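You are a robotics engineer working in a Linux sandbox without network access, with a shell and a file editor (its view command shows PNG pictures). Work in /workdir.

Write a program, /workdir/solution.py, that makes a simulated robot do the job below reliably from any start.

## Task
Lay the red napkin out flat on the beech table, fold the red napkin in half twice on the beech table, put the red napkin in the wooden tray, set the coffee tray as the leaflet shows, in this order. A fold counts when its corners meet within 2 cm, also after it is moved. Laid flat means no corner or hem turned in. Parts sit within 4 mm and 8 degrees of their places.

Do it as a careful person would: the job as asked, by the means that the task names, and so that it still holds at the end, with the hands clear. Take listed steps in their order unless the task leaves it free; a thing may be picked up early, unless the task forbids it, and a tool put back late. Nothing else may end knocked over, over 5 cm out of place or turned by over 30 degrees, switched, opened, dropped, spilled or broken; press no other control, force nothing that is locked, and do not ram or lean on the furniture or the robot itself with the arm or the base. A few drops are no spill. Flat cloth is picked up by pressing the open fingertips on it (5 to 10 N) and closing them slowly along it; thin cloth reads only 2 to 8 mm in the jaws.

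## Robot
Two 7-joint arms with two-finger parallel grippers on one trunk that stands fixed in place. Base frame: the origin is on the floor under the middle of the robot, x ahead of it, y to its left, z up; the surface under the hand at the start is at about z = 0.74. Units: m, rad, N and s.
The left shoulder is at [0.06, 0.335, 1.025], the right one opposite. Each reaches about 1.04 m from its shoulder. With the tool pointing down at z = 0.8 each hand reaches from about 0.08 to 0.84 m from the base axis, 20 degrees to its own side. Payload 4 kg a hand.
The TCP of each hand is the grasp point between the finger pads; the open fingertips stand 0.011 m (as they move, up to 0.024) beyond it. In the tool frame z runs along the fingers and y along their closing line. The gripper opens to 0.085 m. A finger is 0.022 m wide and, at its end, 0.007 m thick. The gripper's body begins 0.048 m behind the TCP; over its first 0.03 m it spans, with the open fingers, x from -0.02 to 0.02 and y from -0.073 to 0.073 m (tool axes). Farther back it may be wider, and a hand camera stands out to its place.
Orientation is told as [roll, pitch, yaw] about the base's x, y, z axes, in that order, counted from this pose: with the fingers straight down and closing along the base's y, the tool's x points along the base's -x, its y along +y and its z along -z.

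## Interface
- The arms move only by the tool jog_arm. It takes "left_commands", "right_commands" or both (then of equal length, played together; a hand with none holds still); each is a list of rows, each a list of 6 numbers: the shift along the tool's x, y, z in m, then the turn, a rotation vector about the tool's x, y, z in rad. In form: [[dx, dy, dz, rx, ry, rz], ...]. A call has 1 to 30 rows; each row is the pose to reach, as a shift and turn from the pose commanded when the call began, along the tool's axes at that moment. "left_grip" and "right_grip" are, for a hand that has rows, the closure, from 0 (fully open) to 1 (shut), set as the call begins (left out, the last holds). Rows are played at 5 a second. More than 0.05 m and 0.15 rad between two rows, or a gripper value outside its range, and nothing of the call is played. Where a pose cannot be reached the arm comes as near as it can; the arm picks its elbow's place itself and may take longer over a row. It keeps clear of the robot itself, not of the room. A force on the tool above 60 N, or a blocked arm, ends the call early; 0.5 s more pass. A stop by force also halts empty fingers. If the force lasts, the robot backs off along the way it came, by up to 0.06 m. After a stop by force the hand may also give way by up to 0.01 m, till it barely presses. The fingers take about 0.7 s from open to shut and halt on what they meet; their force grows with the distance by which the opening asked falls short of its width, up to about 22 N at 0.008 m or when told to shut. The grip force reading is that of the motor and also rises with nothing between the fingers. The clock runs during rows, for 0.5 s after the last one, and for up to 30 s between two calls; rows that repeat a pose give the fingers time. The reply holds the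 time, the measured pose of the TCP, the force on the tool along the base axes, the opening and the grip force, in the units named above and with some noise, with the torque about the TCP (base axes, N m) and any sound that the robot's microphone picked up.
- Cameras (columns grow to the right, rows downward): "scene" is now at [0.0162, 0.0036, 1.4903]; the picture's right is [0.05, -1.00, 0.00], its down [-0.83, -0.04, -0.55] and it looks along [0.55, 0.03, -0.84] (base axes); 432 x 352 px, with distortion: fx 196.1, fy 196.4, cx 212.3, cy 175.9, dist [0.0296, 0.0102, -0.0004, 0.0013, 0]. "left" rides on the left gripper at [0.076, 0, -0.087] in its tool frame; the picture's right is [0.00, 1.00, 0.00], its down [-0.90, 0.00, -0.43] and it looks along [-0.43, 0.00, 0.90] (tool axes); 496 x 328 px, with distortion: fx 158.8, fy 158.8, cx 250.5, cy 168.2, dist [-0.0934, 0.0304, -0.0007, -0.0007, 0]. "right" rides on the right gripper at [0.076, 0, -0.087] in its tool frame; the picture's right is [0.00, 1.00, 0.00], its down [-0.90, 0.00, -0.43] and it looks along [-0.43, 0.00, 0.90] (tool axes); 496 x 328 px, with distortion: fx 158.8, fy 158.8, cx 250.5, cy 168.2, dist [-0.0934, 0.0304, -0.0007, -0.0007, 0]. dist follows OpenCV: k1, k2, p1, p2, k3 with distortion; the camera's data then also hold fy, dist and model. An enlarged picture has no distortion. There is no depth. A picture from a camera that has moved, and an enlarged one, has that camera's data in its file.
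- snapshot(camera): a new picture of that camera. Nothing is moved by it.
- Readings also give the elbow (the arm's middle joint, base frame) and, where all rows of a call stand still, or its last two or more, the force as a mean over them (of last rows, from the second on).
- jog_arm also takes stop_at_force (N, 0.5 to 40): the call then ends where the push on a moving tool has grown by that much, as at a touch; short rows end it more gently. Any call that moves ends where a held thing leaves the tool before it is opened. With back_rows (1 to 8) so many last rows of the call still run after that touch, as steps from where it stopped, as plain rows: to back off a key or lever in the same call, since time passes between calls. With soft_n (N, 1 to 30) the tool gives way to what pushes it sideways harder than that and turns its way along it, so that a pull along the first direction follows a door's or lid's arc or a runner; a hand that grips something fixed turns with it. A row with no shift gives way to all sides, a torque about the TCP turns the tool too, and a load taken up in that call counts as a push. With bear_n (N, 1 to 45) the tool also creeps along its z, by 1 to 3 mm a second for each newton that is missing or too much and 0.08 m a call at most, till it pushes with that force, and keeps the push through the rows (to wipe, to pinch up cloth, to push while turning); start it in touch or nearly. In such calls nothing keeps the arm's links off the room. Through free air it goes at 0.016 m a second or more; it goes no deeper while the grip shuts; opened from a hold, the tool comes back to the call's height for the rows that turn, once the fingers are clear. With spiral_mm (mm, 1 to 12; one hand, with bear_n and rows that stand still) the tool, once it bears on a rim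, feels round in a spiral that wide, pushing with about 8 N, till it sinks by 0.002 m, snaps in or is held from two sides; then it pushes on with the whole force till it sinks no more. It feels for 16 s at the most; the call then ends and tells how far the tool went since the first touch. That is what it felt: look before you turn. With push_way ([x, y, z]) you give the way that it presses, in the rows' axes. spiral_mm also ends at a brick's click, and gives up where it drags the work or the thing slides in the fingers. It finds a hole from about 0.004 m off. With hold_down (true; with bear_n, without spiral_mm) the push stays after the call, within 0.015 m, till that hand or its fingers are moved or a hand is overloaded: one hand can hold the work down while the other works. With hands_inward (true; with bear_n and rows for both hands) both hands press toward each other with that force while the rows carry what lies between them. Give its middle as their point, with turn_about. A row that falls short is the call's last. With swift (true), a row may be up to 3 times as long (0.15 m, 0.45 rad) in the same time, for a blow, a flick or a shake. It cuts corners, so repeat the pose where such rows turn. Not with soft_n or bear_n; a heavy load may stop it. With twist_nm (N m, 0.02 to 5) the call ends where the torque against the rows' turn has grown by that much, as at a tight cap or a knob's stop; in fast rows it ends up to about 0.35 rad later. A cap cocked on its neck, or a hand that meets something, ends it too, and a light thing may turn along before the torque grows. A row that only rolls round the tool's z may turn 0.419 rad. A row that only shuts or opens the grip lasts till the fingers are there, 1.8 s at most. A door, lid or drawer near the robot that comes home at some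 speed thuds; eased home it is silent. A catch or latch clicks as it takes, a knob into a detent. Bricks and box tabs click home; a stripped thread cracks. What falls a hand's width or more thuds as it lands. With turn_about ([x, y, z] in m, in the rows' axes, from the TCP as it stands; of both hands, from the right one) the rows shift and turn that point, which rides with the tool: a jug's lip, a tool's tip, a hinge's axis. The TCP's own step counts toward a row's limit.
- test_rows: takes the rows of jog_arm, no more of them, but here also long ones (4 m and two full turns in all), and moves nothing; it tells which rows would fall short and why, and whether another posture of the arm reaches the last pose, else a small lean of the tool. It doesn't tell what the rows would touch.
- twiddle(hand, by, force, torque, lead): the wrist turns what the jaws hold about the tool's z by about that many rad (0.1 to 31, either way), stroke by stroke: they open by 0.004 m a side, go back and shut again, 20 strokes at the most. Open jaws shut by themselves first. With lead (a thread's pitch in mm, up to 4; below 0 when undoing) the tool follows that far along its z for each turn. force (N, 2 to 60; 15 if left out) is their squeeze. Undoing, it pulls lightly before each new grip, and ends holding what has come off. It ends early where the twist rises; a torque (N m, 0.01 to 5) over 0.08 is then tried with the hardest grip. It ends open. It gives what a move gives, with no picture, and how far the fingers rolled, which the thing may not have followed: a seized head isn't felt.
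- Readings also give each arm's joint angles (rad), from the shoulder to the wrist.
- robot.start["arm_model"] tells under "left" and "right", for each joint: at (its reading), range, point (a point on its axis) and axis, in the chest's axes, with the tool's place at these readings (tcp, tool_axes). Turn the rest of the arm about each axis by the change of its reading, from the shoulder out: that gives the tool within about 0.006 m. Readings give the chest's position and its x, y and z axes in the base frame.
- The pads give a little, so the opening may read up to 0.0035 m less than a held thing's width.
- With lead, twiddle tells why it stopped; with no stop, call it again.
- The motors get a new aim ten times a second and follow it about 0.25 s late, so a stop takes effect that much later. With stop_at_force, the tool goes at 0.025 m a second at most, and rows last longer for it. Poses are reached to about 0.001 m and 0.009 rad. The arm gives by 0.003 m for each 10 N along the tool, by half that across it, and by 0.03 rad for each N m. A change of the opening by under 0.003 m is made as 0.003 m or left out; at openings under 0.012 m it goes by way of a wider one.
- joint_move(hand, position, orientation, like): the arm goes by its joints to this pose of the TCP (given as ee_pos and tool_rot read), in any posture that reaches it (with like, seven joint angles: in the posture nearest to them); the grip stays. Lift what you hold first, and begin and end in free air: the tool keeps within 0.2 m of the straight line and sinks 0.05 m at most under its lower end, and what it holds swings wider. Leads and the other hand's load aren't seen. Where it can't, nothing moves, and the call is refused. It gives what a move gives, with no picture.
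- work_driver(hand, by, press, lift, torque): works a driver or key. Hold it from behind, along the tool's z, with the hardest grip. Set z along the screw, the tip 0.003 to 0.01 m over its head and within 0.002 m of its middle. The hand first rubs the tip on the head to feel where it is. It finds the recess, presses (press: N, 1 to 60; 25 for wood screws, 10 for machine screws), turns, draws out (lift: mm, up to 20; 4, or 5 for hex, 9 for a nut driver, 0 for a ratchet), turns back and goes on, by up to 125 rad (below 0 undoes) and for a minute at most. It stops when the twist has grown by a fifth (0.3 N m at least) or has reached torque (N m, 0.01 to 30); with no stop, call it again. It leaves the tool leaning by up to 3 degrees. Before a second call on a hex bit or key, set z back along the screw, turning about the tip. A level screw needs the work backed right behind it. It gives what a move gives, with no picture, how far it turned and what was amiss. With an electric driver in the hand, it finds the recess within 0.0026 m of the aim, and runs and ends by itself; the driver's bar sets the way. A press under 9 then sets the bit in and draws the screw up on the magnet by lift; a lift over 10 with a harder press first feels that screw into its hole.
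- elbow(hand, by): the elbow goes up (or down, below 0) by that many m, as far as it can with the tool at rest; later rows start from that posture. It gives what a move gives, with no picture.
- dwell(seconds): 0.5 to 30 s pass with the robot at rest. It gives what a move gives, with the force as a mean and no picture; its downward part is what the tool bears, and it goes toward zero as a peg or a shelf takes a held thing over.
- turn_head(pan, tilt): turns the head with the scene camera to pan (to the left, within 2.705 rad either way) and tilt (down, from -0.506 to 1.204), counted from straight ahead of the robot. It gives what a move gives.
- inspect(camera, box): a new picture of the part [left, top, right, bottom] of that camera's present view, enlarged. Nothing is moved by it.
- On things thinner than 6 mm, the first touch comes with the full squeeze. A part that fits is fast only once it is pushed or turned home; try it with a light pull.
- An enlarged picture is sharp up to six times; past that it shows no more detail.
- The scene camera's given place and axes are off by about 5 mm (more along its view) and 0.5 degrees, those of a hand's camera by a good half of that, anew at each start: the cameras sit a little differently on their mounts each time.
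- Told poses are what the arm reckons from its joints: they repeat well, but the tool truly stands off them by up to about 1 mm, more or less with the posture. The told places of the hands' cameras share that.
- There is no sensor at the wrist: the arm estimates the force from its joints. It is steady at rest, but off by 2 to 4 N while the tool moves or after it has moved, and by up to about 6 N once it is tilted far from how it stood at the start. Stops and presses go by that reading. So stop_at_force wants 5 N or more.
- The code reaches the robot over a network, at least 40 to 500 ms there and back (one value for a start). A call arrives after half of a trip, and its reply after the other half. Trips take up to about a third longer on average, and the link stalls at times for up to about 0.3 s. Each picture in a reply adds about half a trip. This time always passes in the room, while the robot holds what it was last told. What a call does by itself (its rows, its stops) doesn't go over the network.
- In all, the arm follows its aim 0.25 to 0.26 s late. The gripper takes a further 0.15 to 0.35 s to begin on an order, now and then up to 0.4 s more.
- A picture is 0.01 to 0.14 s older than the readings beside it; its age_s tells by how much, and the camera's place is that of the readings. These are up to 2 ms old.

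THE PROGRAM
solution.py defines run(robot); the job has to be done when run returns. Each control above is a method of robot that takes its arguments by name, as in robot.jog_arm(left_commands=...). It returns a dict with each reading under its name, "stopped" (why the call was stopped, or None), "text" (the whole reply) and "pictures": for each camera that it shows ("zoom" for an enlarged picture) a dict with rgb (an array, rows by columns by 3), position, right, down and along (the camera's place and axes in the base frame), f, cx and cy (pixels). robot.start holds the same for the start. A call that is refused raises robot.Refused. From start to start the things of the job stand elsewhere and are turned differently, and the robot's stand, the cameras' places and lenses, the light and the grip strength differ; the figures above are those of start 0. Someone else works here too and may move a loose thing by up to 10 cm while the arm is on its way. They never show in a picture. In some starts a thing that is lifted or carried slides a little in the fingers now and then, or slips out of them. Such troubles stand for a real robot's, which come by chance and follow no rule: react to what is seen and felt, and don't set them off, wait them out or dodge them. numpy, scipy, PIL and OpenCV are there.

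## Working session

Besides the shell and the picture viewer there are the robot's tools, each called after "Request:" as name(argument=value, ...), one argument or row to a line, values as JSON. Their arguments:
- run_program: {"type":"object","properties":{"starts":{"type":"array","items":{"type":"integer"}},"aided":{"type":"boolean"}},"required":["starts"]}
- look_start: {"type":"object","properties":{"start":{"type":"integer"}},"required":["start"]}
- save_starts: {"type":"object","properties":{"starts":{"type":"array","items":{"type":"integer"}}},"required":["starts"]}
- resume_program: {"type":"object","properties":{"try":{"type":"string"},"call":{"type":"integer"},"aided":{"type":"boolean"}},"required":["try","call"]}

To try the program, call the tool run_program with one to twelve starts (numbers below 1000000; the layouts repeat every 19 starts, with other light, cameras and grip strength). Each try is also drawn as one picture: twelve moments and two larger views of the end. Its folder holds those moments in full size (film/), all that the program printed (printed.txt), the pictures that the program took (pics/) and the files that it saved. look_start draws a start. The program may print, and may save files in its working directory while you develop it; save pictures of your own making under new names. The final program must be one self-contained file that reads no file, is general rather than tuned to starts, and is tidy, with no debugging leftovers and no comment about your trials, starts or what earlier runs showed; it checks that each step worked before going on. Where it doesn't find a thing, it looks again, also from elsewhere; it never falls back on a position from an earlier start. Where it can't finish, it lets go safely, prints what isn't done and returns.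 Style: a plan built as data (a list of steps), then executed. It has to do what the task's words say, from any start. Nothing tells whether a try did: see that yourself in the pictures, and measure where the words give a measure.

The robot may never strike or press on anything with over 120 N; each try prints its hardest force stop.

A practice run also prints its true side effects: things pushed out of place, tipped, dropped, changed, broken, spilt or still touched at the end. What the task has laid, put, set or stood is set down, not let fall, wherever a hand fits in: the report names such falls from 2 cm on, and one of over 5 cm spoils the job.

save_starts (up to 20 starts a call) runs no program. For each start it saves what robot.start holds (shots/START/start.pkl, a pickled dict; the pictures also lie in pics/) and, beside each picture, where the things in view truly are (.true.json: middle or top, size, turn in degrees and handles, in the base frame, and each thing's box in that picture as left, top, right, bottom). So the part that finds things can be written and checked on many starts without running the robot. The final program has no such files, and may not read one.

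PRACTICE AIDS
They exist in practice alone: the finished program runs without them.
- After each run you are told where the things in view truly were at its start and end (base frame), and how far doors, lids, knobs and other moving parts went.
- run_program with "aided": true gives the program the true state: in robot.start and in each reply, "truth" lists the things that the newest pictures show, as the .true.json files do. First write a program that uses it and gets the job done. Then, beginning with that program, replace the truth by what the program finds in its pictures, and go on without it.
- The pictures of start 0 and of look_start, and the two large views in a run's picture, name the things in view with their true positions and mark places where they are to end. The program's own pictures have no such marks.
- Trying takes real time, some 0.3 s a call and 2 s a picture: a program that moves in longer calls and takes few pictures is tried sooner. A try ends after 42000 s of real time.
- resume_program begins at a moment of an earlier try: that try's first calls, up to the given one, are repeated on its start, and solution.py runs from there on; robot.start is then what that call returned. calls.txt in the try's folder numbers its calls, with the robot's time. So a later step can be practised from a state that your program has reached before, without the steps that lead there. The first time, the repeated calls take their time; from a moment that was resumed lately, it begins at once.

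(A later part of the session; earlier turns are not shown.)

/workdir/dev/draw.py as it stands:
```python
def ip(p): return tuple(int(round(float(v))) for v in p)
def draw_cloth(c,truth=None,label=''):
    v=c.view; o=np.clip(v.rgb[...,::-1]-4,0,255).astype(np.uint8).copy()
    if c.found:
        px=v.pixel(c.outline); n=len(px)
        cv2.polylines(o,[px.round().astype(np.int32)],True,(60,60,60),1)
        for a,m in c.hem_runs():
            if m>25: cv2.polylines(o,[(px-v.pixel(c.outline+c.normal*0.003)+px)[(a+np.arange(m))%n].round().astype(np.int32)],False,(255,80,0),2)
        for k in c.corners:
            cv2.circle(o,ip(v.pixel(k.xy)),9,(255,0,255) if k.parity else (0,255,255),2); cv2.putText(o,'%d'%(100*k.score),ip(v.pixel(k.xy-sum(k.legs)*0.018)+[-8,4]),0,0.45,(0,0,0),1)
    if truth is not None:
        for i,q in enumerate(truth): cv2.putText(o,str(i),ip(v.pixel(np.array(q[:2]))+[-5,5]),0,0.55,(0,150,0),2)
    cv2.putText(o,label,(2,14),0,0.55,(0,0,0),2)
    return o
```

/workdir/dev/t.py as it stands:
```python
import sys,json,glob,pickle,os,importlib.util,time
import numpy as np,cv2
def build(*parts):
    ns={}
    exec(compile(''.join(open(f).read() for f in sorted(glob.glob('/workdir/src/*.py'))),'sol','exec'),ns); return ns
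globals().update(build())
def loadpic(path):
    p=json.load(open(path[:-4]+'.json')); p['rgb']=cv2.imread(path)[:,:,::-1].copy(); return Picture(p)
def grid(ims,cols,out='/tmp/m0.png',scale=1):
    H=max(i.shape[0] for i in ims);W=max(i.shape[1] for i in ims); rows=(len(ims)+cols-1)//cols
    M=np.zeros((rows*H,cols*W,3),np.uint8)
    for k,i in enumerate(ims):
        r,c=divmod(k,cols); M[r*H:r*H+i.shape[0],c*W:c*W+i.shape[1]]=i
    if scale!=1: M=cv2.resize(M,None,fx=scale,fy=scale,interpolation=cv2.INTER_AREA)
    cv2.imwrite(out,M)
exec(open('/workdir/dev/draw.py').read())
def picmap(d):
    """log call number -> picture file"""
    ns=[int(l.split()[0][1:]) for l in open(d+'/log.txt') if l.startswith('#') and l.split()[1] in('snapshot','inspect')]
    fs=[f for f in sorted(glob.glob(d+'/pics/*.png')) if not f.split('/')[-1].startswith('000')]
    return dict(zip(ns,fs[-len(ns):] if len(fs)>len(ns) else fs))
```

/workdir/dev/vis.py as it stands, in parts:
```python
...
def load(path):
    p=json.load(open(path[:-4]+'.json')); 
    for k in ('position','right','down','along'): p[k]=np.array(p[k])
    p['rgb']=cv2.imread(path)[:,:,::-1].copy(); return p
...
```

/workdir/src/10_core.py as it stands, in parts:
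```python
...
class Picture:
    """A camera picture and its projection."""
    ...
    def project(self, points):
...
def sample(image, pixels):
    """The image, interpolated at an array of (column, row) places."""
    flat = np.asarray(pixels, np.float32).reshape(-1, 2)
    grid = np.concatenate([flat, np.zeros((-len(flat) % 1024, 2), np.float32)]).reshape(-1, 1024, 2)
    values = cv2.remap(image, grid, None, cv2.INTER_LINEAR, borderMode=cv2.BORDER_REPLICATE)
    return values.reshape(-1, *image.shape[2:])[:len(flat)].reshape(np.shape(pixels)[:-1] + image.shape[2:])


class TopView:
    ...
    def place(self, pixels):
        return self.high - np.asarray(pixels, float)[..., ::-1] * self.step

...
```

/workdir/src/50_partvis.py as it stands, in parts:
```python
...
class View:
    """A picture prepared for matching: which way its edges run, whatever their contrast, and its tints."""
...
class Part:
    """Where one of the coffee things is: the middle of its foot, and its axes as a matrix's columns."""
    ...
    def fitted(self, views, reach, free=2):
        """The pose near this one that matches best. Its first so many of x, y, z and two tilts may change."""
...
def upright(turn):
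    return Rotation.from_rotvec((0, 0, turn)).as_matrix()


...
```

Request:
run_program(
  starts=[95,97,100,102,105,106],
  aided=true,
)

```text
start 95: the program ran to its end; ended at 10 s after 13 calls; force stops 0; side effects: none; picture: runs/032_start95/film.png
truly, at the start (base frame, m): red napkin middle [0.348, 0.021, 0.762], its own corners [[0.337, 0.018, 0.741], [0.433, 0.04, 0.741], [0.354, 0.007, 0.788], [0.227, 0.003, 0.741]], 21% lying open; beech table top [0.6, 0.03, 0.74], turned -90.0 degrees; wooden tray inside top [0.395, 0.237, 0.745], turned -120.0 degrees; copper coffee tray middle [0.305, -0.269, 0.745], turned -94.0 degrees; coffee saucer middle [0.54, -0.227, 0.754], turned -78.0 degrees; small water tumbler middle [0.441, -0.218, 0.78], turned -78.0 degrees; brass sweet dish middle [0.462, -0.298, 0.757], turned -78.0 degrees; lemon cologne bottle middle [0.493, -0.353, 0.784], turned -78.0 degrees; guest cup middle [0.577, -0.352, 0.772], turned -78.0 degrees; domed dish lid middle [0.486, -0.414, 0.767], turned -78.0 degrees; crockery tray middle [0.52, -0.305, 0.744], turned -78.0 degrees; coffee tray leaflet middle [0.74, -0.052, 0.873], turned -82.0 degrees; wooden tray middle [0.395, 0.237, 0.754], turned -120.0 degrees
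truly, at the end (base frame, m): red napkin middle [0.348, 0.021, 0.762], its own corners [[0.337, 0.018, 0.741], [0.433, 0.04, 0.741], [0.354, 0.007, 0.788], [0.227, 0.003, 0.741]], 21% lying open; beech table top [0.6, 0.03, 0.74], turned -90.0 degrees; wooden tray inside top [0.395, 0.237, 0.745], turned -120.0 degrees; copper coffee tray middle [0.305, -0.269, 0.745], turned -94.0 degrees; coffee saucer middle [0.54, -0.227, 0.754], turned -78.0 degrees; small water tumbler middle [0.441, -0.218, 0.78], turned -78.0 degrees; brass sweet dish middle [0.462, -0.298, 0.757], turned -78.0 degrees; lemon cologne bottle middle [0.493, -0.353, 0.784], turned -78.0 degrees; guest cup middle [0.577, -0.352, 0.772], turned -78.0 degrees; domed dish lid middle [0.486, -0.414, 0.767], turned -78.0 degrees; crockery tray middle [0.52, -0.305, 0.744], turned -78.0 degrees; wooden tray middle [0.395, 0.237, 0.754], turned -120.0 degrees

start 97: the program ran to its end; ended at 10 s after 13 calls; force stops 0; side effects: none; picture: runs/032_start97/film.png
truly, at the start (base frame, m): red napkin middle [0.491, -0.089, 0.761], its own corners [[0.479, -0.089, 0.74], [0.573, -0.099, 0.746], [0.446, -0.112, 0.765], [0.361, -0.079, 0.741]], 21% lying open; beech table top [0.6, -0.07, 0.74], turned -90.0 degrees; wooden tray inside top [0.385, 0.294, 0.745], turned -91.0 degrees; copper coffee tray middle [0.302, -0.441, 0.745], turned -90.0 degrees; coffee saucer middle [0.54, -0.327, 0.754], turned -78.0 degrees; small water tumbler middle [0.441, -0.319, 0.78], turned -78.0 degrees; brass sweet dish middle [0.462, -0.398, 0.757], turned -78.0 degrees; lemon cologne bottle middle [0.493, -0.453, 0.784], turned -78.0 degrees; guest cup middle [0.577, -0.452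, 0.772], turned -78.0 degrees; domed dish lid middle [0.486, -0.515, 0.767], turned -78.0 degrees; crockery tray middle [0.52, -0.405, 0.744], turned -78.0 degrees; coffee tray leaflet middle [0.657, -0.023, 0.873], turned -86.0 degrees; wooden tray middle [0.385, 0.294, 0.754], turned -91.0 degrees
truly, at the end (base frame, m): red napkin middle [0.491, -0.089, 0.761], its own corners [[0.479, -0.089, 0.74], [0.573, -0.099, 0.746], [0.446, -0.112, 0.765], [0.361, -0.079, 0.741]], 21% lying open; beech table top [0.6, -0.07, 0.74], turned -90.0 degrees; wooden tray inside top [0.385, 0.294, 0.745], turned -91.0 degrees; copper coffee tray middle [0.302, -0.441, 0.745], turned -90.0 degrees; coffee saucer middle [0.54, -0.327, 0.754], turned -78.0 degrees; small water tumbler middle [0.441, -0.319, 0.78], turned -78.0 degrees; brass sweet dish middle [0.462, -0.398, 0.757], turned -78.0 degrees; lemon cologne bottle middle [0.493, -0.453, 0.784], turned -78.0 degrees; guest cup middle [0.577, -0.452, 0.772], turned -78.0 degrees; domed dish lid middle [0.486, -0.515, 0.767], turned -78.0 degrees; crockery tray middle [0.52, -0.405, 0.744], turned -78.0 degrees; wooden tray middle [0.385, 0.294, 0.754], turned -91.0 degrees

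start 100: the program ran to its end; ended at 21 s after 14 calls; force stops 0; side effects: none; picture: runs/032_start100/film.png
truly, at the start (base frame, m): red napkin middle [0.34, -0.109, 0.754], its own corners [[0.338, -0.097, 0.741], [0.453, -0.119, 0.748], [0.37, -0.1, 0.79], [0.215, -0.046, 0.741]], 24% lying open; beech table top [0.6, -0.12, 0.74], turned -90.0 degrees; wooden tray inside top [0.387, 0.171, 0.745], turned -62.0 degrees; copper coffee tray middle [0.32, -0.45, 0.745], turned -90.0 degrees; coffee saucer middle [0.54, -0.377, 0.754], turned -78.0 degrees; small water tumbler middle [0.441, -0.369, 0.78], turned -78.0 degrees; brass sweet dish middle [0.462, -0.448, 0.757], turned -78.0 degrees; lemon cologne bottle middle [0.493, -0.503, 0.784], turned -78.0 degrees; guest cup middle [0.605, -0.595, 0.768], turned 23.0 degrees; domed dish lid middle [0.589, -0.488, 0.767], turned 20.0 degrees; wooden tray middle [0.387, 0.171, 0.754], turned -62.0 degrees; crockery tray middle [0.52, -0.455, 0.744], turned -78.0 degrees; coffee tray leaflet middle [0.735, -0.21, 0.873], turned -82.0 degrees
truly, at the end (base frame, m): red napkin middle [0.34, -0.109, 0.754], its own corners [[0.338, -0.097, 0.741], [0.453, -0.119, 0.748], [0.37, -0.1, 0.79], [0.215, -0.046, 0.741]], 24% lying open; beech table top [0.6, -0.12, 0.74], turned -90.0 degrees; wooden tray inside top [0.387, 0.171, 0.745], turned -62.0 degrees; copper coffee tray middle [0.32, -0.45, 0.745], turned -90.0 degrees; coffee saucer middle [0.54, -0.377, 0.754], turned -78.0 degrees; small water tumbler middle [0.441, -0.369, 0.78], turned -78.0 degrees; brass sweet dish middle [0.462, -0.448, 0.757], turned -78.0 degrees; lemon cologne bottle middle [0.493, -0.503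, 0.784], turned -78.0 degrees; guest cup middle [0.605, -0.595, 0.768], turned 23.0 degrees; domed dish lid middle [0.589, -0.488, 0.767], turned 20.0 degrees; crockery tray middle [0.52, -0.455, 0.744], turned -78.0 degrees; wooden tray middle [0.387, 0.171, 0.754], turned -62.0 degrees; coffee tray leaflet middle [0.735, -0.21, 0.873], turned -82.0 degrees

start 102: the program ran to its end; ended at 15 s after 13 calls; force stops 0; side effects: none; picture: runs/032_start102/film.png
truly, at the start (base frame, m): red napkin middle [0.459, 0.06, 0.762], its own corners [[0.443, 0.043, 0.741], [0.549, 0.063, 0.741], [0.384, 0.028, 0.769], [0.36, 0.055, 0.741]], 18% lying open; beech table top [0.6, 0.03, 0.74], turned -90.0 degrees; wooden tray inside top [0.449, 0.246, 0.745], turned -78.0 degrees; copper coffee tray middle [0.302, -0.292, 0.745], turned -92.0 degrees; coffee saucer middle [0.54, -0.227, 0.754], turned -78.0 degrees; small water tumbler middle [0.441, -0.219, 0.78], turned -78.0 degrees; brass sweet dish middle [0.462, -0.298, 0.757], turned -78.0 degrees; lemon cologne bottle middle [0.493, -0.353, 0.784], turned -78.0 degrees; guest cup middle [0.606, -0.333, 0.772], turned -14.0 degrees; domed dish lid middle [0.486, -0.415, 0.767], turned -78.0 degrees; wooden tray middle [0.449, 0.246, 0.754], turned -78.0 degrees; crockery tray middle [0.52, -0.305, 0.744], turned -78.0 degrees; coffee tray leaflet middle [0.722, 0.027, 0.873], turned -94.0 degrees
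truly, at the end (base frame, m): red napkin middle [0.459, 0.06, 0.762], its own corners [[0.443, 0.043, 0.741], [0.549, 0.063, 0.741], [0.384, 0.028, 0.769], [0.36, 0.055, 0.741]], 18% lying open; beech table top [0.6, 0.03, 0.74], turned -90.0 degrees; wooden tray inside top [0.449, 0.246, 0.745], turned -78.0 degrees; copper coffee tray middle [0.302, -0.292, 0.745], turned -92.0 degrees; coffee saucer middle [0.54, -0.227, 0.754], turned -78.0 degrees; small water tumbler middle [0.441, -0.219, 0.78], turned -78.0 degrees; brass sweet dish middle [0.462, -0.298, 0.757], turned -78.0 degrees; lemon cologne bottle middle [0.493, -0.353, 0.784], turned -78.0 degrees; guest cup middle [0.606, -0.333, 0.772], turned -14.0 degrees; domed dish lid middle [0.486, -0.415, 0.767], turned -78.0 degrees; crockery tray middle [0.52, -0.305, 0.744], turned -78.0 degrees; wooden tray middle [0.449, 0.246, 0.754], turned -78.0 degrees

start 105: the program ran to its end; ended at 13 s after 13 calls; force stops 0; side effects: none; picture: runs/032_start105/film.png
truly, at the start (base frame, m): red napkin middle [0.419, -0.043, 0.756], its own corners [[0.399, -0.043, 0.74], [0.508, -0.057, 0.741], [0.383, -0.073, 0.745], [0.303, 0.003, 0.741]], 22% lying open; beech table top [0.6, -0.07, 0.74], turned -90.0 degrees; wooden tray inside top [0.471, 0.196, 0.745], turned -92.0 degrees; copper coffee tray middle [0.301, -0.406, 0.745], turned -90.0 degrees; coffee saucer middle [0.54, -0.327, 0.754], turned -78.0 degrees; small water tumbler middle [0.441, -0.319, 0.78], turned -78.0 degrees; brass sweet dish middle [0.462, -0.398, 0.757], turned -78.0 degrees; lemon cologne bottle middle [0.493, -0.453, 0.784], turned -78.0 degrees; guest cup middle [0.592, -0.465, 0.772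], turned 113.0 degrees; domed dish lid middle [0.486, -0.515, 0.767], turned -78.0 degrees; wooden tray middle [0.471, 0.196, 0.754], turned -92.0 degrees; crockery tray middle [0.52, -0.405, 0.744], turned -78.0 degrees; coffee tray leaflet middle [0.752, -0.107, 0.873], turned -96.0 degrees
truly, at the end (base frame, m): red napkin middle [0.419, -0.043, 0.756], its own corners [[0.399, -0.043, 0.74], [0.508, -0.057, 0.741], [0.383, -0.073, 0.745], [0.303, 0.003, 0.741]], 22% lying open; beech table top [0.6, -0.07, 0.74], turned -90.0 degrees; wooden tray inside top [0.471, 0.196, 0.745], turned -92.0 degrees; copper coffee tray middle [0.301, -0.406, 0.745], turned -90.0 degrees; coffee saucer middle [0.54, -0.327, 0.754], turned -78.0 degrees; small water tumbler middle [0.441, -0.319, 0.78], turned -78.0 degrees; brass sweet dish middle [0.462, -0.398, 0.757], turned -78.0 degrees; lemon cologne bottle middle [0.493, -0.453, 0.784], turned -78.0 degrees; guest cup middle [0.592, -0.465, 0.772], turned 113.0 degrees; domed dish lid middle [0.486, -0.515, 0.767], turned -78.0 degrees; crockery tray middle [0.52, -0.405, 0.744], turned -78.0 degrees; wooden tray middle [0.471, 0.196, 0.754], turned -92.0 degrees

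start 106: the program ran to its end; ended at 11 s after 13 calls; force stops 0; side effects: none; picture: runs/032_start106/film.png
truly, at the start (base frame, m): red napkin middle [0.459, -0.019, 0.762], its own corners [[0.443, -0.025, 0.741], [0.546, -0.038, 0.741], [0.467, -0.051, 0.786], [0.35, 0.019, 0.741]], 18% lying open; beech table top [0.6, 0.03, 0.74], turned -90.0 degrees; wooden tray inside top [0.405, 0.384, 0.745], turned -89.0 degrees; copper coffee tray middle [0.302, -0.274, 0.745], turned -89.0 degrees; coffee saucer middle [0.54, -0.227, 0.754], turned -78.0 degrees; small water tumbler middle [0.441, -0.219, 0.78], turned -78.0 degrees; brass sweet dish middle [0.462, -0.298, 0.757], turned -78.0 degrees; lemon cologne bottle middle [0.493, -0.353, 0.784], turned -78.0 degrees; guest cup middle [0.609, -0.355, 0.772], turned 36.0 degrees; domed dish lid middle [0.486, -0.415, 0.767], turned -78.0 degrees; coffee tray leaflet middle [0.675, 0.103, 0.873], turned -94.0 degrees; crockery tray middle [0.52, -0.305, 0.744], turned -78.0 degrees; wooden tray middle [0.405, 0.384, 0.754], turned -89.0 degrees
truly, at the end (base frame, m): red napkin middle [0.459, -0.019, 0.762], its own corners [[0.443, -0.025, 0.741], [0.546, -0.038, 0.741], [0.467, -0.051, 0.786], [0.35, 0.019, 0.741]], 18% lying open; beech table top [0.6, 0.03, 0.74], turned -90.0 degrees; wooden tray inside top [0.405, 0.384, 0.745], turned -89.0 degrees; copper coffee tray middle [0.302, -0.274, 0.745], turned -89.0 degrees; coffee saucer middle [0.54, -0.227, 0.754], turned -78.0 degrees; small water tumbler middle [0.441, -0.219, 0.78], turned -78.0 degrees; brass sweet dish middle [0.462, -0.298, 0.757], turned -78.0 degrees; lemon cologne bottle middle [0.493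, -0.353, 0.784], turned -78.0 degrees; guest cup middle [0.609, -0.355, 0.772], turned 36.0 degrees; domed dish lid middle [0.486, -0.415, 0.767], turned -78.0 degrees; crockery tray middle [0.52, -0.305, 0.744], turned -78.0 degrees; wooden tray middle [0.405, 0.384, 0.754], turned -89.0 degrees
```

```bash
cd /workdir; python3 - <<'EOF'
exec(open('dev/t.py').read())
ims=[]
for s in (95,97,100,102,105,106):
    for P,f,y in pickle.load(open(f'runs/032_start{s}/label.pkl','rb')):
        im=P['rgb'][...,::-1]; ims.append(cv2.resize(im[:,90:-90],None,fx=0.62,fy=0.62,interpolation=cv2.INTER_AREA))
grid(ims,10,'/tmp/m.png')
EOF
grep -h "out of reach" runs/032_*/log.txt | cut -c1-200 | head
```

```text
(no output)
```

View /tmp/m.png

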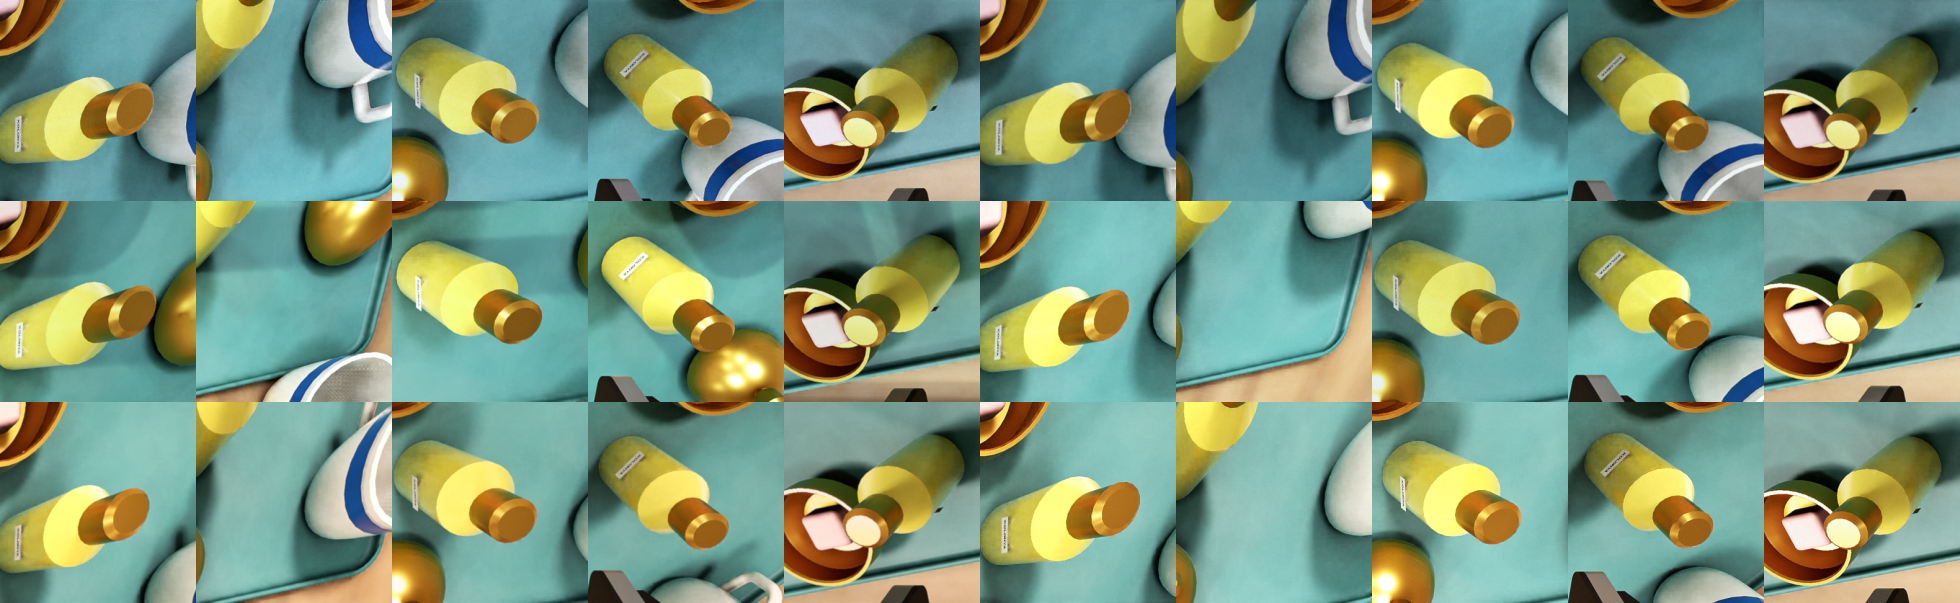

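```bash
cd /workdir; cat > dev/lb.py <<'EOF'
exec(open('dev/t.py').read())
ims=[]
for s in (95,97,100,102,105,106):
    for k,(D,f,y) in enumerate(pickle.load(open(f'runs/032_start{s}/label.pkl','rb'))):
        if k not in (0,2,3): continue
        P=Picture.__new__(Picture); P.__dict__.update(D); v=View(P,1.2)
        part=Part('bottle',f,upright(y)).fitted([v],0.003)
        X,Z=np.meshgrid(np.arange(-0.014,0.014,0.0001),np.arange(0.038,0.022,-0.0001))
        pts=part.place(np.stack([X,np.full_like(X,-0.0157),Z],-1)); im=sample(P.rgb,P.project(pts))[...,::-1].copy()
        for x in (70,140,210): cv2.line(im,(x,0),(x,20),(0,0,255))
        for z in (50,110): cv2.line(im,(0,z),(20,z),(0,0,255))
        ims.append(im); print(s,k,(1000*(part.foot-f)).round(1),round(part.score,2))
grid(ims,6,'/tmp/m.png')
EOF
python3 dev/lb.py
```

```text
95 0 [-1.2 -0.7  0. ] 0.85
95 2 [-1.3 -0.5  0. ] 0.84
95 3 [ 0.5 -0.5  0. ] 0.85
97 0 [-1.2 -2.5  0. ] 0.81
97 2 [-1.5 -1.5  0. ] 0.84
97 3 [-0.7 -2.   0. ] 0.83
100 0 [ 0.5 -0.2  0. ] 0.85
100 2 [0.8 0.5 0. ] 0.84
100 3 [0.2 0.  0. ] 0.8
102 0 [ 0.2 -1.   0. ] 0.88
102 2 [-0.5 -0.8  0. ] 0.84
102 3 [ 0.  -1.3  0. ] 0.84
105 0 [-1.  -1.2  0. ] 0.87
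105 2 [-1.3  0.   0. ] 0.83
105 3 [-1.5 -0.8  0. ] 0.82
106 0 [-0.5  0.   0. ] 0.87
106 2 [-0.2  0.2  0. ] 0.84
106 3 [ 0.8 -0.5  0. ] 0.84
```

View /tmp/m.png

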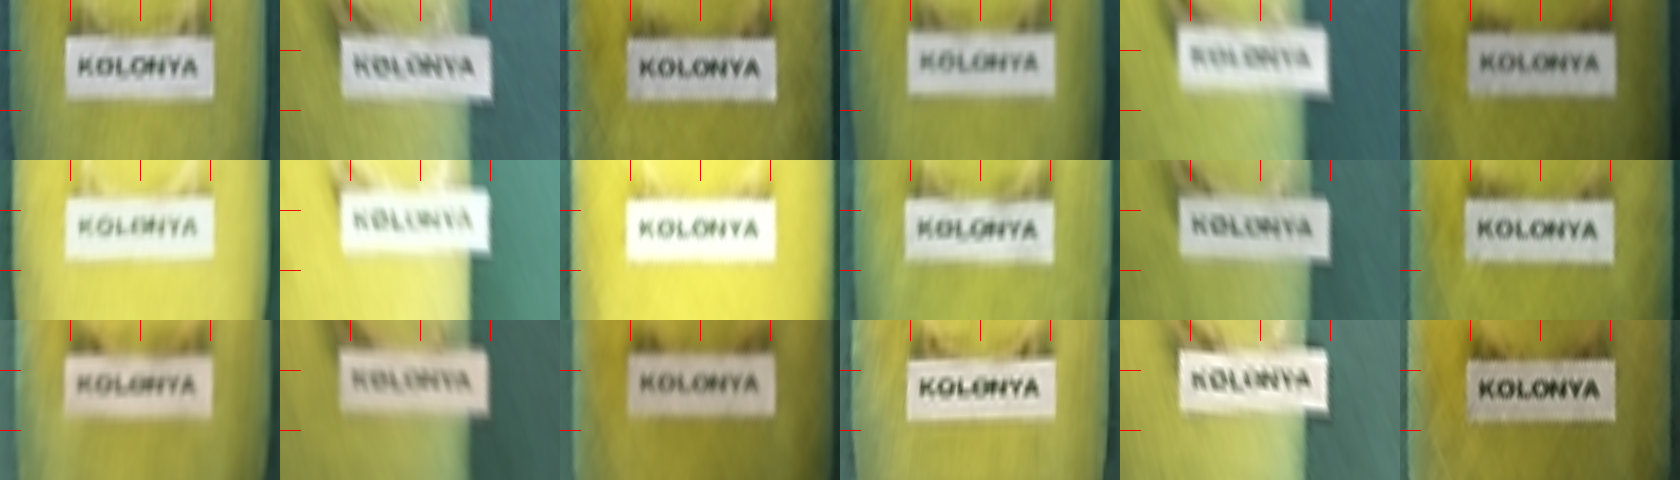

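```bash
cd /workdir; grep -nE "jog_|join|=====|out of reach|GRIP" runs/015_start97/log.txt | awk '/===== lid/{p=1} p' | cut -c1-210 | sed -e 's/F\[[^]]*\]//' | head -70
```

```text
231:===== lid
232:#128 jog_ 5 {'swift': True,'right_grip': 0.0} t 144.5  R [.53,-.458,.98] [0,0,-1.57]  gap 0.0853 q[-.9,.9,-1.5,1.4,.9,1.6,1.1]
235:#130 jog_ 4 {'swift': True,'right_grip': 0.0} t 146.7  R [.484,-.566,.91] [0,0,-1.57]  gap 0.0853 q[-1.2,1.1,-1.5,1.6,1.1,1.5,1.2]
237:#132 jog_ 2 {'swift': True} t 147.9  R [.484,-.496,.91] [0,0,-1.57]  gap 0.0853 q[-1.1,1.0,-1.5,1.7,1.0,1.4,1.1]
242:GRIP lid yaw 15 pitch 0.0 twist 0.0
243:#134 jog_ 3 {'swift': True,'right_grip': 0.65} t 149.4  R [.486,-.516,.9] [0,0,-1.1]  gap 0.0303 q[-1.1,1.1,-1.6,1.6,1.1,1.6,1.5]
244:#135 jog_ 4 {} t 150.7  R [.486,-.515,.829] [0,0,-1.1]  gap 0.0303 q[-1.1,1.2,-1.5,1.7,1.3,1.5,1.5]
247:#137 jog_ 8 {'stop_at_force': 8} t 153.0  R [.486,-.516,.798] [0,0,-1.1]  gap 0.0303 q[-1.1,1.3,-1.5,1.7,1.3,1.4,1.4]
248:#138 jog_ 3 {'right_grip': 1.0} t 154.8  R [.486,-.516,.798] [0,0,-1.1]  gap 0.0129 q[-1.1,1.3,-1.5,1.7,1.3,1.4,1.4]
250:#139 jog_ 4 {} t 156.2  R [.486,-.516,.851] [0,0,-1.1]  gap 0.0129 q[-1.1,1.2,-1.5,1.7,1.2,1.5,1.5]
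251:#140 jog_ 8 {} t 158.3  R [.291,-.582,.851] [0,0,-1.33]  gap 0.0129 q[-1.7,1.2,-1.7,2.1,1.2,1.4,1.4]
258:#143 jog_ 5 {} t 160.2  R [.278,-.527,.843] [0,0,-1.32]  gap 0.0129 q[-1.6,1.1,-1.7,2.3,1.2,1.4,1.2]
259:#144 jog_ 4 {'stop_at_force': 6} t 161.5  R [.277,-.528,.826] [0,0,-1.32]  gap 0.0129 q[-1.6,1.2,-1.6,2.3,1.2,1.3,1.2]
260:#145 jog_ 5 {'stop_at_force': 6} t 163.2 stopped in row 5 (right hand): the force on the tool changed by as much as was asked; the commanded pose now lies on the row's line,as far along as the tool got R [.
262:#146 jog_ 2 {'right_grip': 0.65} t 164.7  R [.277,-.528,.823] [0,0,-1.32]  gap 0.0296 q[-1.6,1.2,-1.6,2.3,1.2,1.3,1.2]
263:#147 jog_ 3 {} t 165.9  R [.277,-.528,.855] [0,0,-1.32]  gap 0.0296 q[-1.6,1.1,-1.7,2.2,1.1,1.4,1.2]
264:#148 jog_ 3 {'swift': True,'right_grip': 0.0} t 167.6  R [.278,-.579,.91] [0,0,-1.57]  gap 0.0853 q[-1.8,1.0,-1.8,2.1,1.0,1.5,1.3]
266:#150 jog_ 2 {'swift': True} t 168.6  R [.277,-.508,.91] [0,0,-1.57]  gap 0.0853 q[-1.7,.9,-1.8,2.2,.9,1.4,1.1]
271:===== bottle
272:#152 jog_ 5 {'swift': True,'right_grip': 0.0} t 170.5  R [.529,-.458,.979] [0,0,-1.57]  gap 0.0853 q[-.9,.9,-1.5,1.4,.9,1.6,1.1]
275:#154 jog_ 3 {'swift': True,'right_grip': 0.0} t 172.1  R [.492,-.504,.91] [0,0,-1.57]  gap 0.0853 q[-1.1,1.0,-1.5,1.6,1.0,1.5,1.1]
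277:#156 jog_ 2 {'swift': True} t 173.2  R [.492,-.433,.91] [0,0,-1.57]  gap 0.0853 q[-1.0,1.0,-1.5,1.7,1.0,1.4,.9]
283:GRIP bottle yaw 30 pitch 0.1 twist 0.0
284:#158 jog_ 2 {'swift': True,'right_grip': 0.51} t 175.1  R [.494,-.455,.899] [0,.1,-1.34]  gap 0.0425 q[-1.0,1.2,-1.6,1.6,1.1,1.6,1.2]
285:#159 jog_ 3 {} t 176.2  R [.494,-.455,.862] [0,.1,-1.34]  gap 0.0425 q[-1.0,1.2,-1.6,1.7,1.1,1.5,1.2]
288:#161 jog_ 13 {'stop_at_force': 8} t 179.5  R [.494,-.455,.804] [0,.1,-1.34]  gap 0.0425 q[-1.0,1.3,-1.5,1.7,1.2,1.4,1.1]
289:#162 jog_ 3 {'right_grip': 0.79} t 181.3  R [.494,-.455,.804] [0,.1,-1.34]  gap 0.0299 q[-1.0,1.3,-1.5,1.7,1.2,1.4,1.1]
291:#163 jog_ 6 {} t 183.1  R [.494,-.454,.895] [0,.1,-1.34]  gap 0.0299 q[-1.0,1.2,-1.6,1.6,1.1,1.6,1.2]
292:#164 jog_ 9 {} t 185.4  R [.285,-.507,.894] [0,.1,-1.06]  gap 0.0299 q[-1.6,1.2,-1.9,2.1,1.0,1.6,1.4]
299:#167 jog_ 7 {} t 187.7  R [.258,-.459,.826] [0,.1,-1.06]  gap 0.0299 q[-1.5,1.3,-1.7,2.4,1.1,1.4,1.2]
300:#168 jog_ 4 {'stop_at_force': 6} t 189.0  R [.258,-.459,.809] [0,.1,-1.06]  gap 0.0299 q[-1.5,1.3,-1.7,2.4,1.2,1.4,1.2]
301:#169 jog_ 5 {'stop_at_force': 6} t 190.6  R [.259,-.46,.804] [0,.1,-1.06]  gap 0.0299 q[-1.5,1.3,-1.7,2.4,1.2,1.4,1.2]
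302:#170 jog_ 2 {'right_grip': 0.51} t 192.0  R [.259,-.46,.804] [0,.1,-1.06]  gap 0.0415 q[-1.5,1.3,-1.7,2.4,1.2,1.4,1.2]
303:#171 jog_ 5 {} t 193.5  R [.258,-.459,.862] [0,.1,-1.06]  gap 0.0415 q[-1.5,1.2,-1.8,2.3,1.0,1.5,1.3]
304:#172 jog_ 3 {'swift': True,'right_grip': 0.0} t 195.2  R [.283,-.501,.91] [0,0,-1.05]  gap 0.0847 q[-1.6,1.1,-1.9,2.2,1.0,1.6,1.4]
306:#174 jog_ 2 {'swift': True} t 196.3  R [.248,-.44,.91] [0,0,-1.05]  gap 0.0847 q[-1.5,1.0,-2.0,2.4,.9,1.5,1.2]
312:GRIP bottle yaw 7 pitch 0.1 twist 0.0
313:#176 jog_ 2 {'swift': True,'right_grip': 0.51} t 198.1  R [.259,-.46,.899] [0,.1,-1.03]  gap 0.0422 q[-1.6,1.1,-1.9,2.3,.9,1.5,1.3]
314:#177 jog_ 3 {} t 199.3  R [.259,-.46,.862] [0,.1,-1.03]  gap 0.0425 q[-1.5,1.2,-1.9,2.3,1.0,1.5,1.3]
317:#179 jog_ 13 {'stop_at_force': 8} t 202.5  R [.259,-.459,.804] [0,.1,-1.03]  gap 0.0422 q[-1.5,1.3,-1.7,2.4,1.2,1.4,1.2]
318:#180 jog_ 3 {'right_grip': 0.79} t 204.1  R [.259,-.46,.805] [0,.1,-1.03]  gap 0.0299 q[-1.5,1.3,-1.7,2.4,1.2,1.4,1.2]
320:#181 jog_ 6 {} t 205.9  R [.259,-.459,.894] [0,.1,-1.03]  gap 0.0299 q[-1.5,1.2,-1.9,2.3,.9,1.5,1.3]
321:#182 jog_ 5 {} t 207.5  R [.264,-.514,.894] [0,.1,-1.45]  gap 0.0299 q[-1.7,1.1,-1.9,2.2,1.0,1.5,1.2]
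328:#185 jog_ 7 {} t 209.7  R [.258,-.459,.826] [0,.1,-1.45]  gap 0.0299 q[-1.6,1.2,-1.7,2.4,1.1,1.3,.9]
329:#186 jog_ 4 {'stop_at_force': 6} t 211.0  R [.258,-.459,.809] [0,.1,-1.45]  gap 0.0299 q[-1.5,1.2,-1.6,2.4,1.2,1.3,.9]
330:#187 jog_ 5 {'stop_at_force': 6} t 212.6  R [.258,-.459,.805] [0,.1,-1.45]  gap 0.0299 q[-1.5,1.2,-1.6,2.4,1.2,1.3,.9]
331:#188 jog_ 2 {'right_grip': 0.51} t 214.0  R [.258,-.459,.804] [0,.1,-1.46]  gap 0.0415 q[-1.5,1.2,-1.6,2.4,1.2,1.3,.9]
332:#189 jog_ 5 {} t 215.5  R [.258,-.46,.861] [0,.1,-1.46]  gap 0.0415 q[-1.6,1.1,-1.8,2.3,1.0,1.4,.9]
333:#190 jog_ 3 {'swift': True,'right_grip': 0.0} t 217.2  R [.258,-.508,.91] [0,0,-1.57]  gap 0.0847 q[-1.7,1.0,-1.9,2.2,1.0,1.5,1.0]
335:#192 jog_ 2 {'swift': True} t 218.3  R [.257,-.438,.909] [0,0,-1.57]  gap 0.0847 q[-1.6,.9,-1.9,2.3,.9,1.3,.8]
341:GRIP bottle yaw 142 pitch 0.3 twist 0.0
342:#194 jog_ 3 {'swift': True,'right_grip': 0.51} t 220.3  R [.256,-.462,.9] [0,.3,-2.15]  gap 0.0415 q[-1.9,1.1,-1.9,2.3,.8,1.2,.6]
343:#195 jog_ 3 {} t 221.5  R [.256,-.461,.862] [0,.3,-2.15]  gap 0.0415 q[-1.9,1.1,-1.7,2.4,1.0,1.1,.6]
346:#197 jog_ 13 {'stop_at_force': 8} t 224.7  R [.256,-.461,.804] [0,.3,-2.15]  gap 0.0415 q[-1.8,1.2,-1.6,2.4,1.2,1.0,.5]
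347:#198 jog_ 3 {'right_grip': 0.79} t 226.3  R [.256,-.461,.804] [0,.3,-2.15]  gap 0.0296 q[-1.8,1.2,-1.6,2.4,1.2,1.0,.5]
349:#199 jog_ 8 {} t 228.5  R [.257,-.462,.924] [0,.3,-2.15]  gap 0.0296 q[-1.9,1.0,-1.9,2.3,.8,1.2,.6]
350:#200 jog_ 25 {} t 234.1  R [.291,-.415,.923] [0,.3,1.14]  gap 0.0296 q[-2.5,-.2,-2.4,2.2,.2,.9,-2.0]
351:#201 jog_ 3 {} t 235.2  R [.295,-.412,.923] [0,.3,.9]  gap 0.0296 q[-2.5,-.2,-2.3,2.2,.1,.9,-2.1]
358:#204 jog_ 9 {} t 237.8  R [.26,-.454,.825] [0,.3,.9]  gap 0.0296 q[-2.8,-.5,-2.4,2.4,-.1,.5,-1.8]
359:#205 jog_ 4 {'stop_at_force': 6} t 239.2  R [.26,-.455,.809] [0,.3,.9]  gap 0.0296 q[-2.9,-.5,-2.4,2.4,-.1,.4,-1.7]
360:#206 jog_ 5 {'stop_at_force': 6} t 240.8  R [.261,-.455,.804] [0,.3,.9]  gap 0.0296 q[-2.9,-.5,-2.4,2.4,-.2,.4,-1.7]
361:#207 jog_ 2 {'right_grip': 0.51} t 242.5  R [.261,-.455,.804] [0,.3,.9]  gap 0.0425 q[-2.9,-.5,-2.4,2.4,-.2,.4,-1.7]
362:#208 jog_ 5 {} t 244.1  R [.26,-.455,.861] [0,.3,.9]  gap 0.0425 q[-2.7,-.4,-2.2,2.4,0,.6,-1.8]
363:#209 jog_ 3 {'swift': True,'right_grip': 0.0} t 245.6  R [.283,-.415,.91] [0,0,1.04]  gap 0.0847 q[-2.7,-.1,-2.2,2.3,-.1,.8,-1.5]
365:#211 jog_ 2 {'swift': True} t 246.8  R [.248,-.475,.91] [0,0,1.04]  gap 0.0847 q[-2.9,-.1,-2.1,2.3,-.1,.8,-1.2]
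371:GRIP bottle yaw 22 pitch 0.1 twist 0.0
372:#213 jog_ 7 {'swift': True,'right_grip': 0.51} t 250.8  R [.255,-.464,.902] [0,.08,-2.46]  gap 0.0422 q[-3.1,-.1,-2.2,2.3,-.2,.7,1.7]
373:#214 jog_ 3 {'swift': True} t 252.5  R [.258,-.462,.9] [0,.1,-1.66]  gap 0.0422 q[-3.1,-.2,-2.2,2.3,-.3,.8,2.6]
374:#215 jog_ 3 {} t 253.7  R [.257,-.462,.862] [0,.1,-1.66]  gap 0.0422 q[-3.1,-.4,-2.1,2.4,-.6,.8,2.9]
377:#217 jog_ 13 {'stop_at_force': 8} t 255.5  R [.258,-.46,.84] [-.01,.1,-1.66]  gap 0.0422 q[-3.1,-.5,-2.0,2.4,-.7,.8,3.1]
```

```bash
cd /workdir; for s in 103 98; do echo == $s; awk '/===== saucer/{p=1} /===== cup/{p=0} p' runs/015_start$s/log.txt | cut -c1-200 | sed -e 's/ q\[.*//' | head -34; done
```

```text
== 103
===== saucer
#15 jog_ 5 {'swift': True,'right_grip': 0.0} t 17.2  R [.563,-.437,.98] [0,0,-.52] F[-1.0,0,-.0] gap 0.0852
#16 snapshot right
OVER [.519,-.412] ['saucer sc0.77 tilt0 err[-1.0,-1.0,.0] turn+0 Ttilt0','dish sc0.77 tilt0 err[2.2,-2.0,.0] turn+0 Ttilt0','cup sc0.74 tilt0 err[-11.0,-1.7,3.0] turn-115 Ttilt11','lid sc0.74 tilt0 er
#17 jog_ 4 {'swift': True,'right_grip': 0.0} t 20.1  R [.564,-.371,.91] [0,0,-1.04] F[1.0,0,-.0] gap 0.0852
#18 inspect right
#19 jog_ 2 {'swift': True} t 21.3  R [.528,-.31,.91] [0,0,-1.04] F[0,-1.0,.0] gap 0.0852
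#20 inspect right
  fit 2 2 saucer sc0.85 tilt0 err[.2,-1.0,.0] turn+0 Ttilt0
  fit 2 5 saucer sc0.86 tilt1 err[-.1,-.6,1.8] turn+0 Ttilt0
CLOSE saucer saucer sc0.85 tilt0 err[.2,-1.0,.0] turn+0 Ttilt0 goal off [248.0,42.5,.0]
GRIP saucer yaw 285 pitch 0.0 twist 0.0
#21 jog_ 6 {'swift': True,'right_grip': 0.84} t 23.4  R [.572,-.391,.9] [-.68,0,-2.67] F[-1.0,-1.0,-1.0] gap 0.0144
#22 jog_ 5 {} t 25.0  R [.572,-.39,.795] [-.68,0,-2.67] F[0,-1.0,-.0] gap 0.0144
#23 inspect right
  fit 1 2 saucer sc0.66 tilt0 err[.7,-1.5,.0] turn+0 Ttilt0
#24 jog_ 6 {'stop_at_force': 8} t 27.0  R [.566,-.376,.776] [-.68,0,-2.67] F[0,-1.0,-1.0] gap 0.0144
#25 jog_ 3 {'right_grip': 1.0} t 28.9  R [.566,-.376,.776] [-.68,0,-2.67] F[0,-1.0,-1.0] gap 0.0012
PICK saucer True 0.0012
#26 jog_ 6 {} t 30.7  R [.565,-.377,.866] [-.68,0,-2.67] F[-2.0,-1.0,-1.0] gap 0.0012
#27 jog_ 12 {} t 33.8  R [.253,-.437,.866] [-.68,0,-2.88] F[0,-2.0,-1.0] gap 0.0012
#28 inspect right
  ring 0.027 [-1.2,.4]
SIGHT saucer True ([-.2,-.5],np.float64(-.4))
#29 inspect right
  inhand expected saucer sc0.00 tilt0 err[0,-.4,2.0] turn+1 Ttilt7 score there 0.41
  fit 1 5 saucer sc0.66 tilt6 err[-.9,1.1,6.3] turn+1 Ttilt7
#30 jog_ 7 {} t 36.2  R [.306,-.423,.797] [-.68,0,-2.88] F[1.0,-2.0,-2.0] gap 0.0012
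#31 jog_ 4 {'stop_at_force': 6} t 37.6  R [.306,-.424,.78] [-.68,0,-2.88] F[-1.0,-2.0,-1.0] gap 0.0012
#32 jog_ 5 {'stop_at_force': 6} t 39.2  R [.306,-.423,.774] [-.68,0,-2.88] F[0,-1.0,-1.0] gap 0.0012
#33 jog_ 2 {'right_grip': 0.84} t 40.4  R [.306,-.423,.774] [-.68,0,-2.88] F[1.0,-2.0,.0] gap 0.0141
#34 jog_ 3 {} t 41.6  R [.31,-.438,.794] [-.68,0,-2.88] F[-1.0,-1.0,-1.0] gap 0.0141
#35 jog_ 5 {'swift': True,'right_grip': 0.0} t 43.8  R [.242,-.371,.91] [0,0,3.14] F[-1.0,-2.0,-1.0] gap 0.0852
#36 inspect right
== 98
===== saucer
#15 jog_ 5 {'swift': True,'right_grip': 0.0} t 20.6  R [.608,-.39,.98] [0,0,-.52] F[-3.0,0,-.0] gap 0.0853
#16 snapshot right
OVER [.566,-.365] ['saucer sc0.79 tilt0 err[-.5,1.7,.0] turn+0 Ttilt0','dish sc0.80 tilt0 err[.8,1.2,.0] turn+0 Ttilt0','cup sc0.75 tilt0 err[-2.4,1.7,.0] turn-69 Ttilt0','lid sc0.75 tilt0 err[-.5,2.2
#17 jog_ 4 {'swift': True,'right_grip': 0.0} t 24.2  R [.633,-.3,.91] [-.01,0,-.52] F[-3.0,0,-.0] gap 0.0853
#18 inspect right
#19 jog_ 2 {'swift': True} t 25.9  R [.572,-.265,.91] [0,0,-.52] F[-3.0,-2.0,1.0] gap 0.0853
#20 inspect right
  fit 2 2 saucer sc0.90 tilt0 err[0,1.2,.0] turn+0 Ttilt0
  fit 2 5 saucer sc0.90 tilt1 err[.2,1.2,.5] turn-0 Ttilt0
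CLOSE saucer saucer sc0.90 tilt0 err[0,1.2,.0] turn+0 Ttilt0 goal off [232.7,15.6,.0]
GRIP saucer yaw 285 pitch 0.0 twist 0.0
#21 jog_ 7 {'swift': True,'right_grip': 0.84} t 29.1  R [.622,-.338,.9] [-.68,0,-2.67] F[-3.0,-1.0,-1.0] gap 0.0139
#22 jog_ 5 {} t 30.9  R [.622,-.338,.797] [-.67,0,-2.67] F[-3.0,0,5.0] gap 0.0136
#23 inspect right
  fit 1 2 saucer sc0.70 tilt0 err[.8,1.5,.0] turn+0 Ttilt0
#24 jog_ 6 {'stop_at_force': 8} t 32.7 stopped in row 3 (right hand): the force on the tool changed by as much as was asked; the commanded pose now lies on the row's line,as far along as the tool got 
     ["stopped in row 3 (right hand): the force on the tool changed by as much as was asked; the commanded pose now lies on the row's line,as far along as the tool got"]
#25 jog_ 1 {} t 33.7  R [.622,-.338,.795] [-.69,0,-2.67] F[-1.0,0,-.0] gap 0.0139
PICK saucer False 0.0139
#26 jog_ 5 {'swift': True,'right_grip': 0.0} t 36.0  R [.547,-.302,.911] [0,0,-2.62] F[-3.0,-3.0,-2.0] gap 0.0853
#27 inspect right
#28 jog_ 2 {'swift': True} t 37.8  R [.607,-.266,.911] [0,0,-2.62] F[-2.0,0,.0] gap 0.0853
#29 inspect right
  fit 2 2 saucer sc0.90 tilt0 err[0,1.7,.0] turn+0 Ttilt0
  fit 2 5 saucer sc0.90 tilt1 err[-.1,1.6,.8] turn+0 Ttilt0
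CLOSE saucer saucer sc0.90 tilt0 err[0,1.7,.0] turn+0 Ttilt0 goal off [232.7,16.1,.0]
GRIP saucer yaw 285 pitch 0.0 twist 0.0
#30 jog_ 3 {'swift': True,'right_grip': 0.84} t 40.5  R [.622,-.339,.901] [-.68,0,-2.67] F[-2.0,-2.0,-.0] gap 0.0145
#31 jog_ 5 {} t 42.2  R [.622,-.337,.795] [-.68,0,-2.67] F[-2.0,-2.0,1.0] gap 0.0145
#32 inspect right
  fit 1 2 saucer sc0.67 tilt0 err[.8,2.0,.0] turn+0 Ttilt0
#33 jog_ 6 {'stop_at_force': 8} t 44.3 stopped in row 4 (right hand): the force on the tool changed by as much as was asked; the commanded pose now lies on the row's line,as far along as the tool got 
     ["stopped in row 4 (right hand): the force on the tool changed by as much as was asked; the commanded pose now lies on the row's line,as far along as the tool got"]
```

```bash
cd /workdir; grep -c "left the tool" runs/0{04,05,07,15,16}_*/log.txt | grep -v ":0" ; grep -h -B1 -A3 "left the tool" runs/015_*/log.txt | cut -c1-260 | head -40; grep -h "heard" runs/015_*/log.txt | cut -c1-160 | sort | uniq -c | sort -rn | head; for d in runs/015_*; do echo $d $(grep -E "^#.*stop_at_force': 6.*stopped in row" $d/log.txt | awk '{print $3}' | tr '\n' ' ') "| picks" $(grep -c "^PICK.*True" $d/log.txt) "false" $(grep -c "^PICK.*False" $d/log.txt); done
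```

```text
runs/004_start2/log.txt:4
runs/005_start10/log.txt:2
runs/005_start11/log.txt:2
runs/005_start17/log.txt:4
runs/016_start21/log.txt:2
runs/016_start22/log.txt:2
runs/016_start30/log.txt:2
runs/016_start34/log.txt:2
      2      ['heard: thud']
runs/015_start100 5 5 | picks 9 false 0
runs/015_start102 | picks 6 false 0
runs/015_start103 | picks 1 false 0
runs/015_start104 5 5 | picks 6 false 0
runs/015_start105 5 5 5 | picks 6 false 5
runs/015_start106 5 5 5 | picks 10 false 0
runs/015_start109 5 5 5 | picks 7 false 0
runs/015_start111 | picks 0 false 0
runs/015_start95 5 | picks 7 false 0
runs/015_start97 4 5 | picks 10 false 1
runs/015_start98 | picks 6 false 4
runs/015_start99 5 5 5 | picks 11 false 0
```

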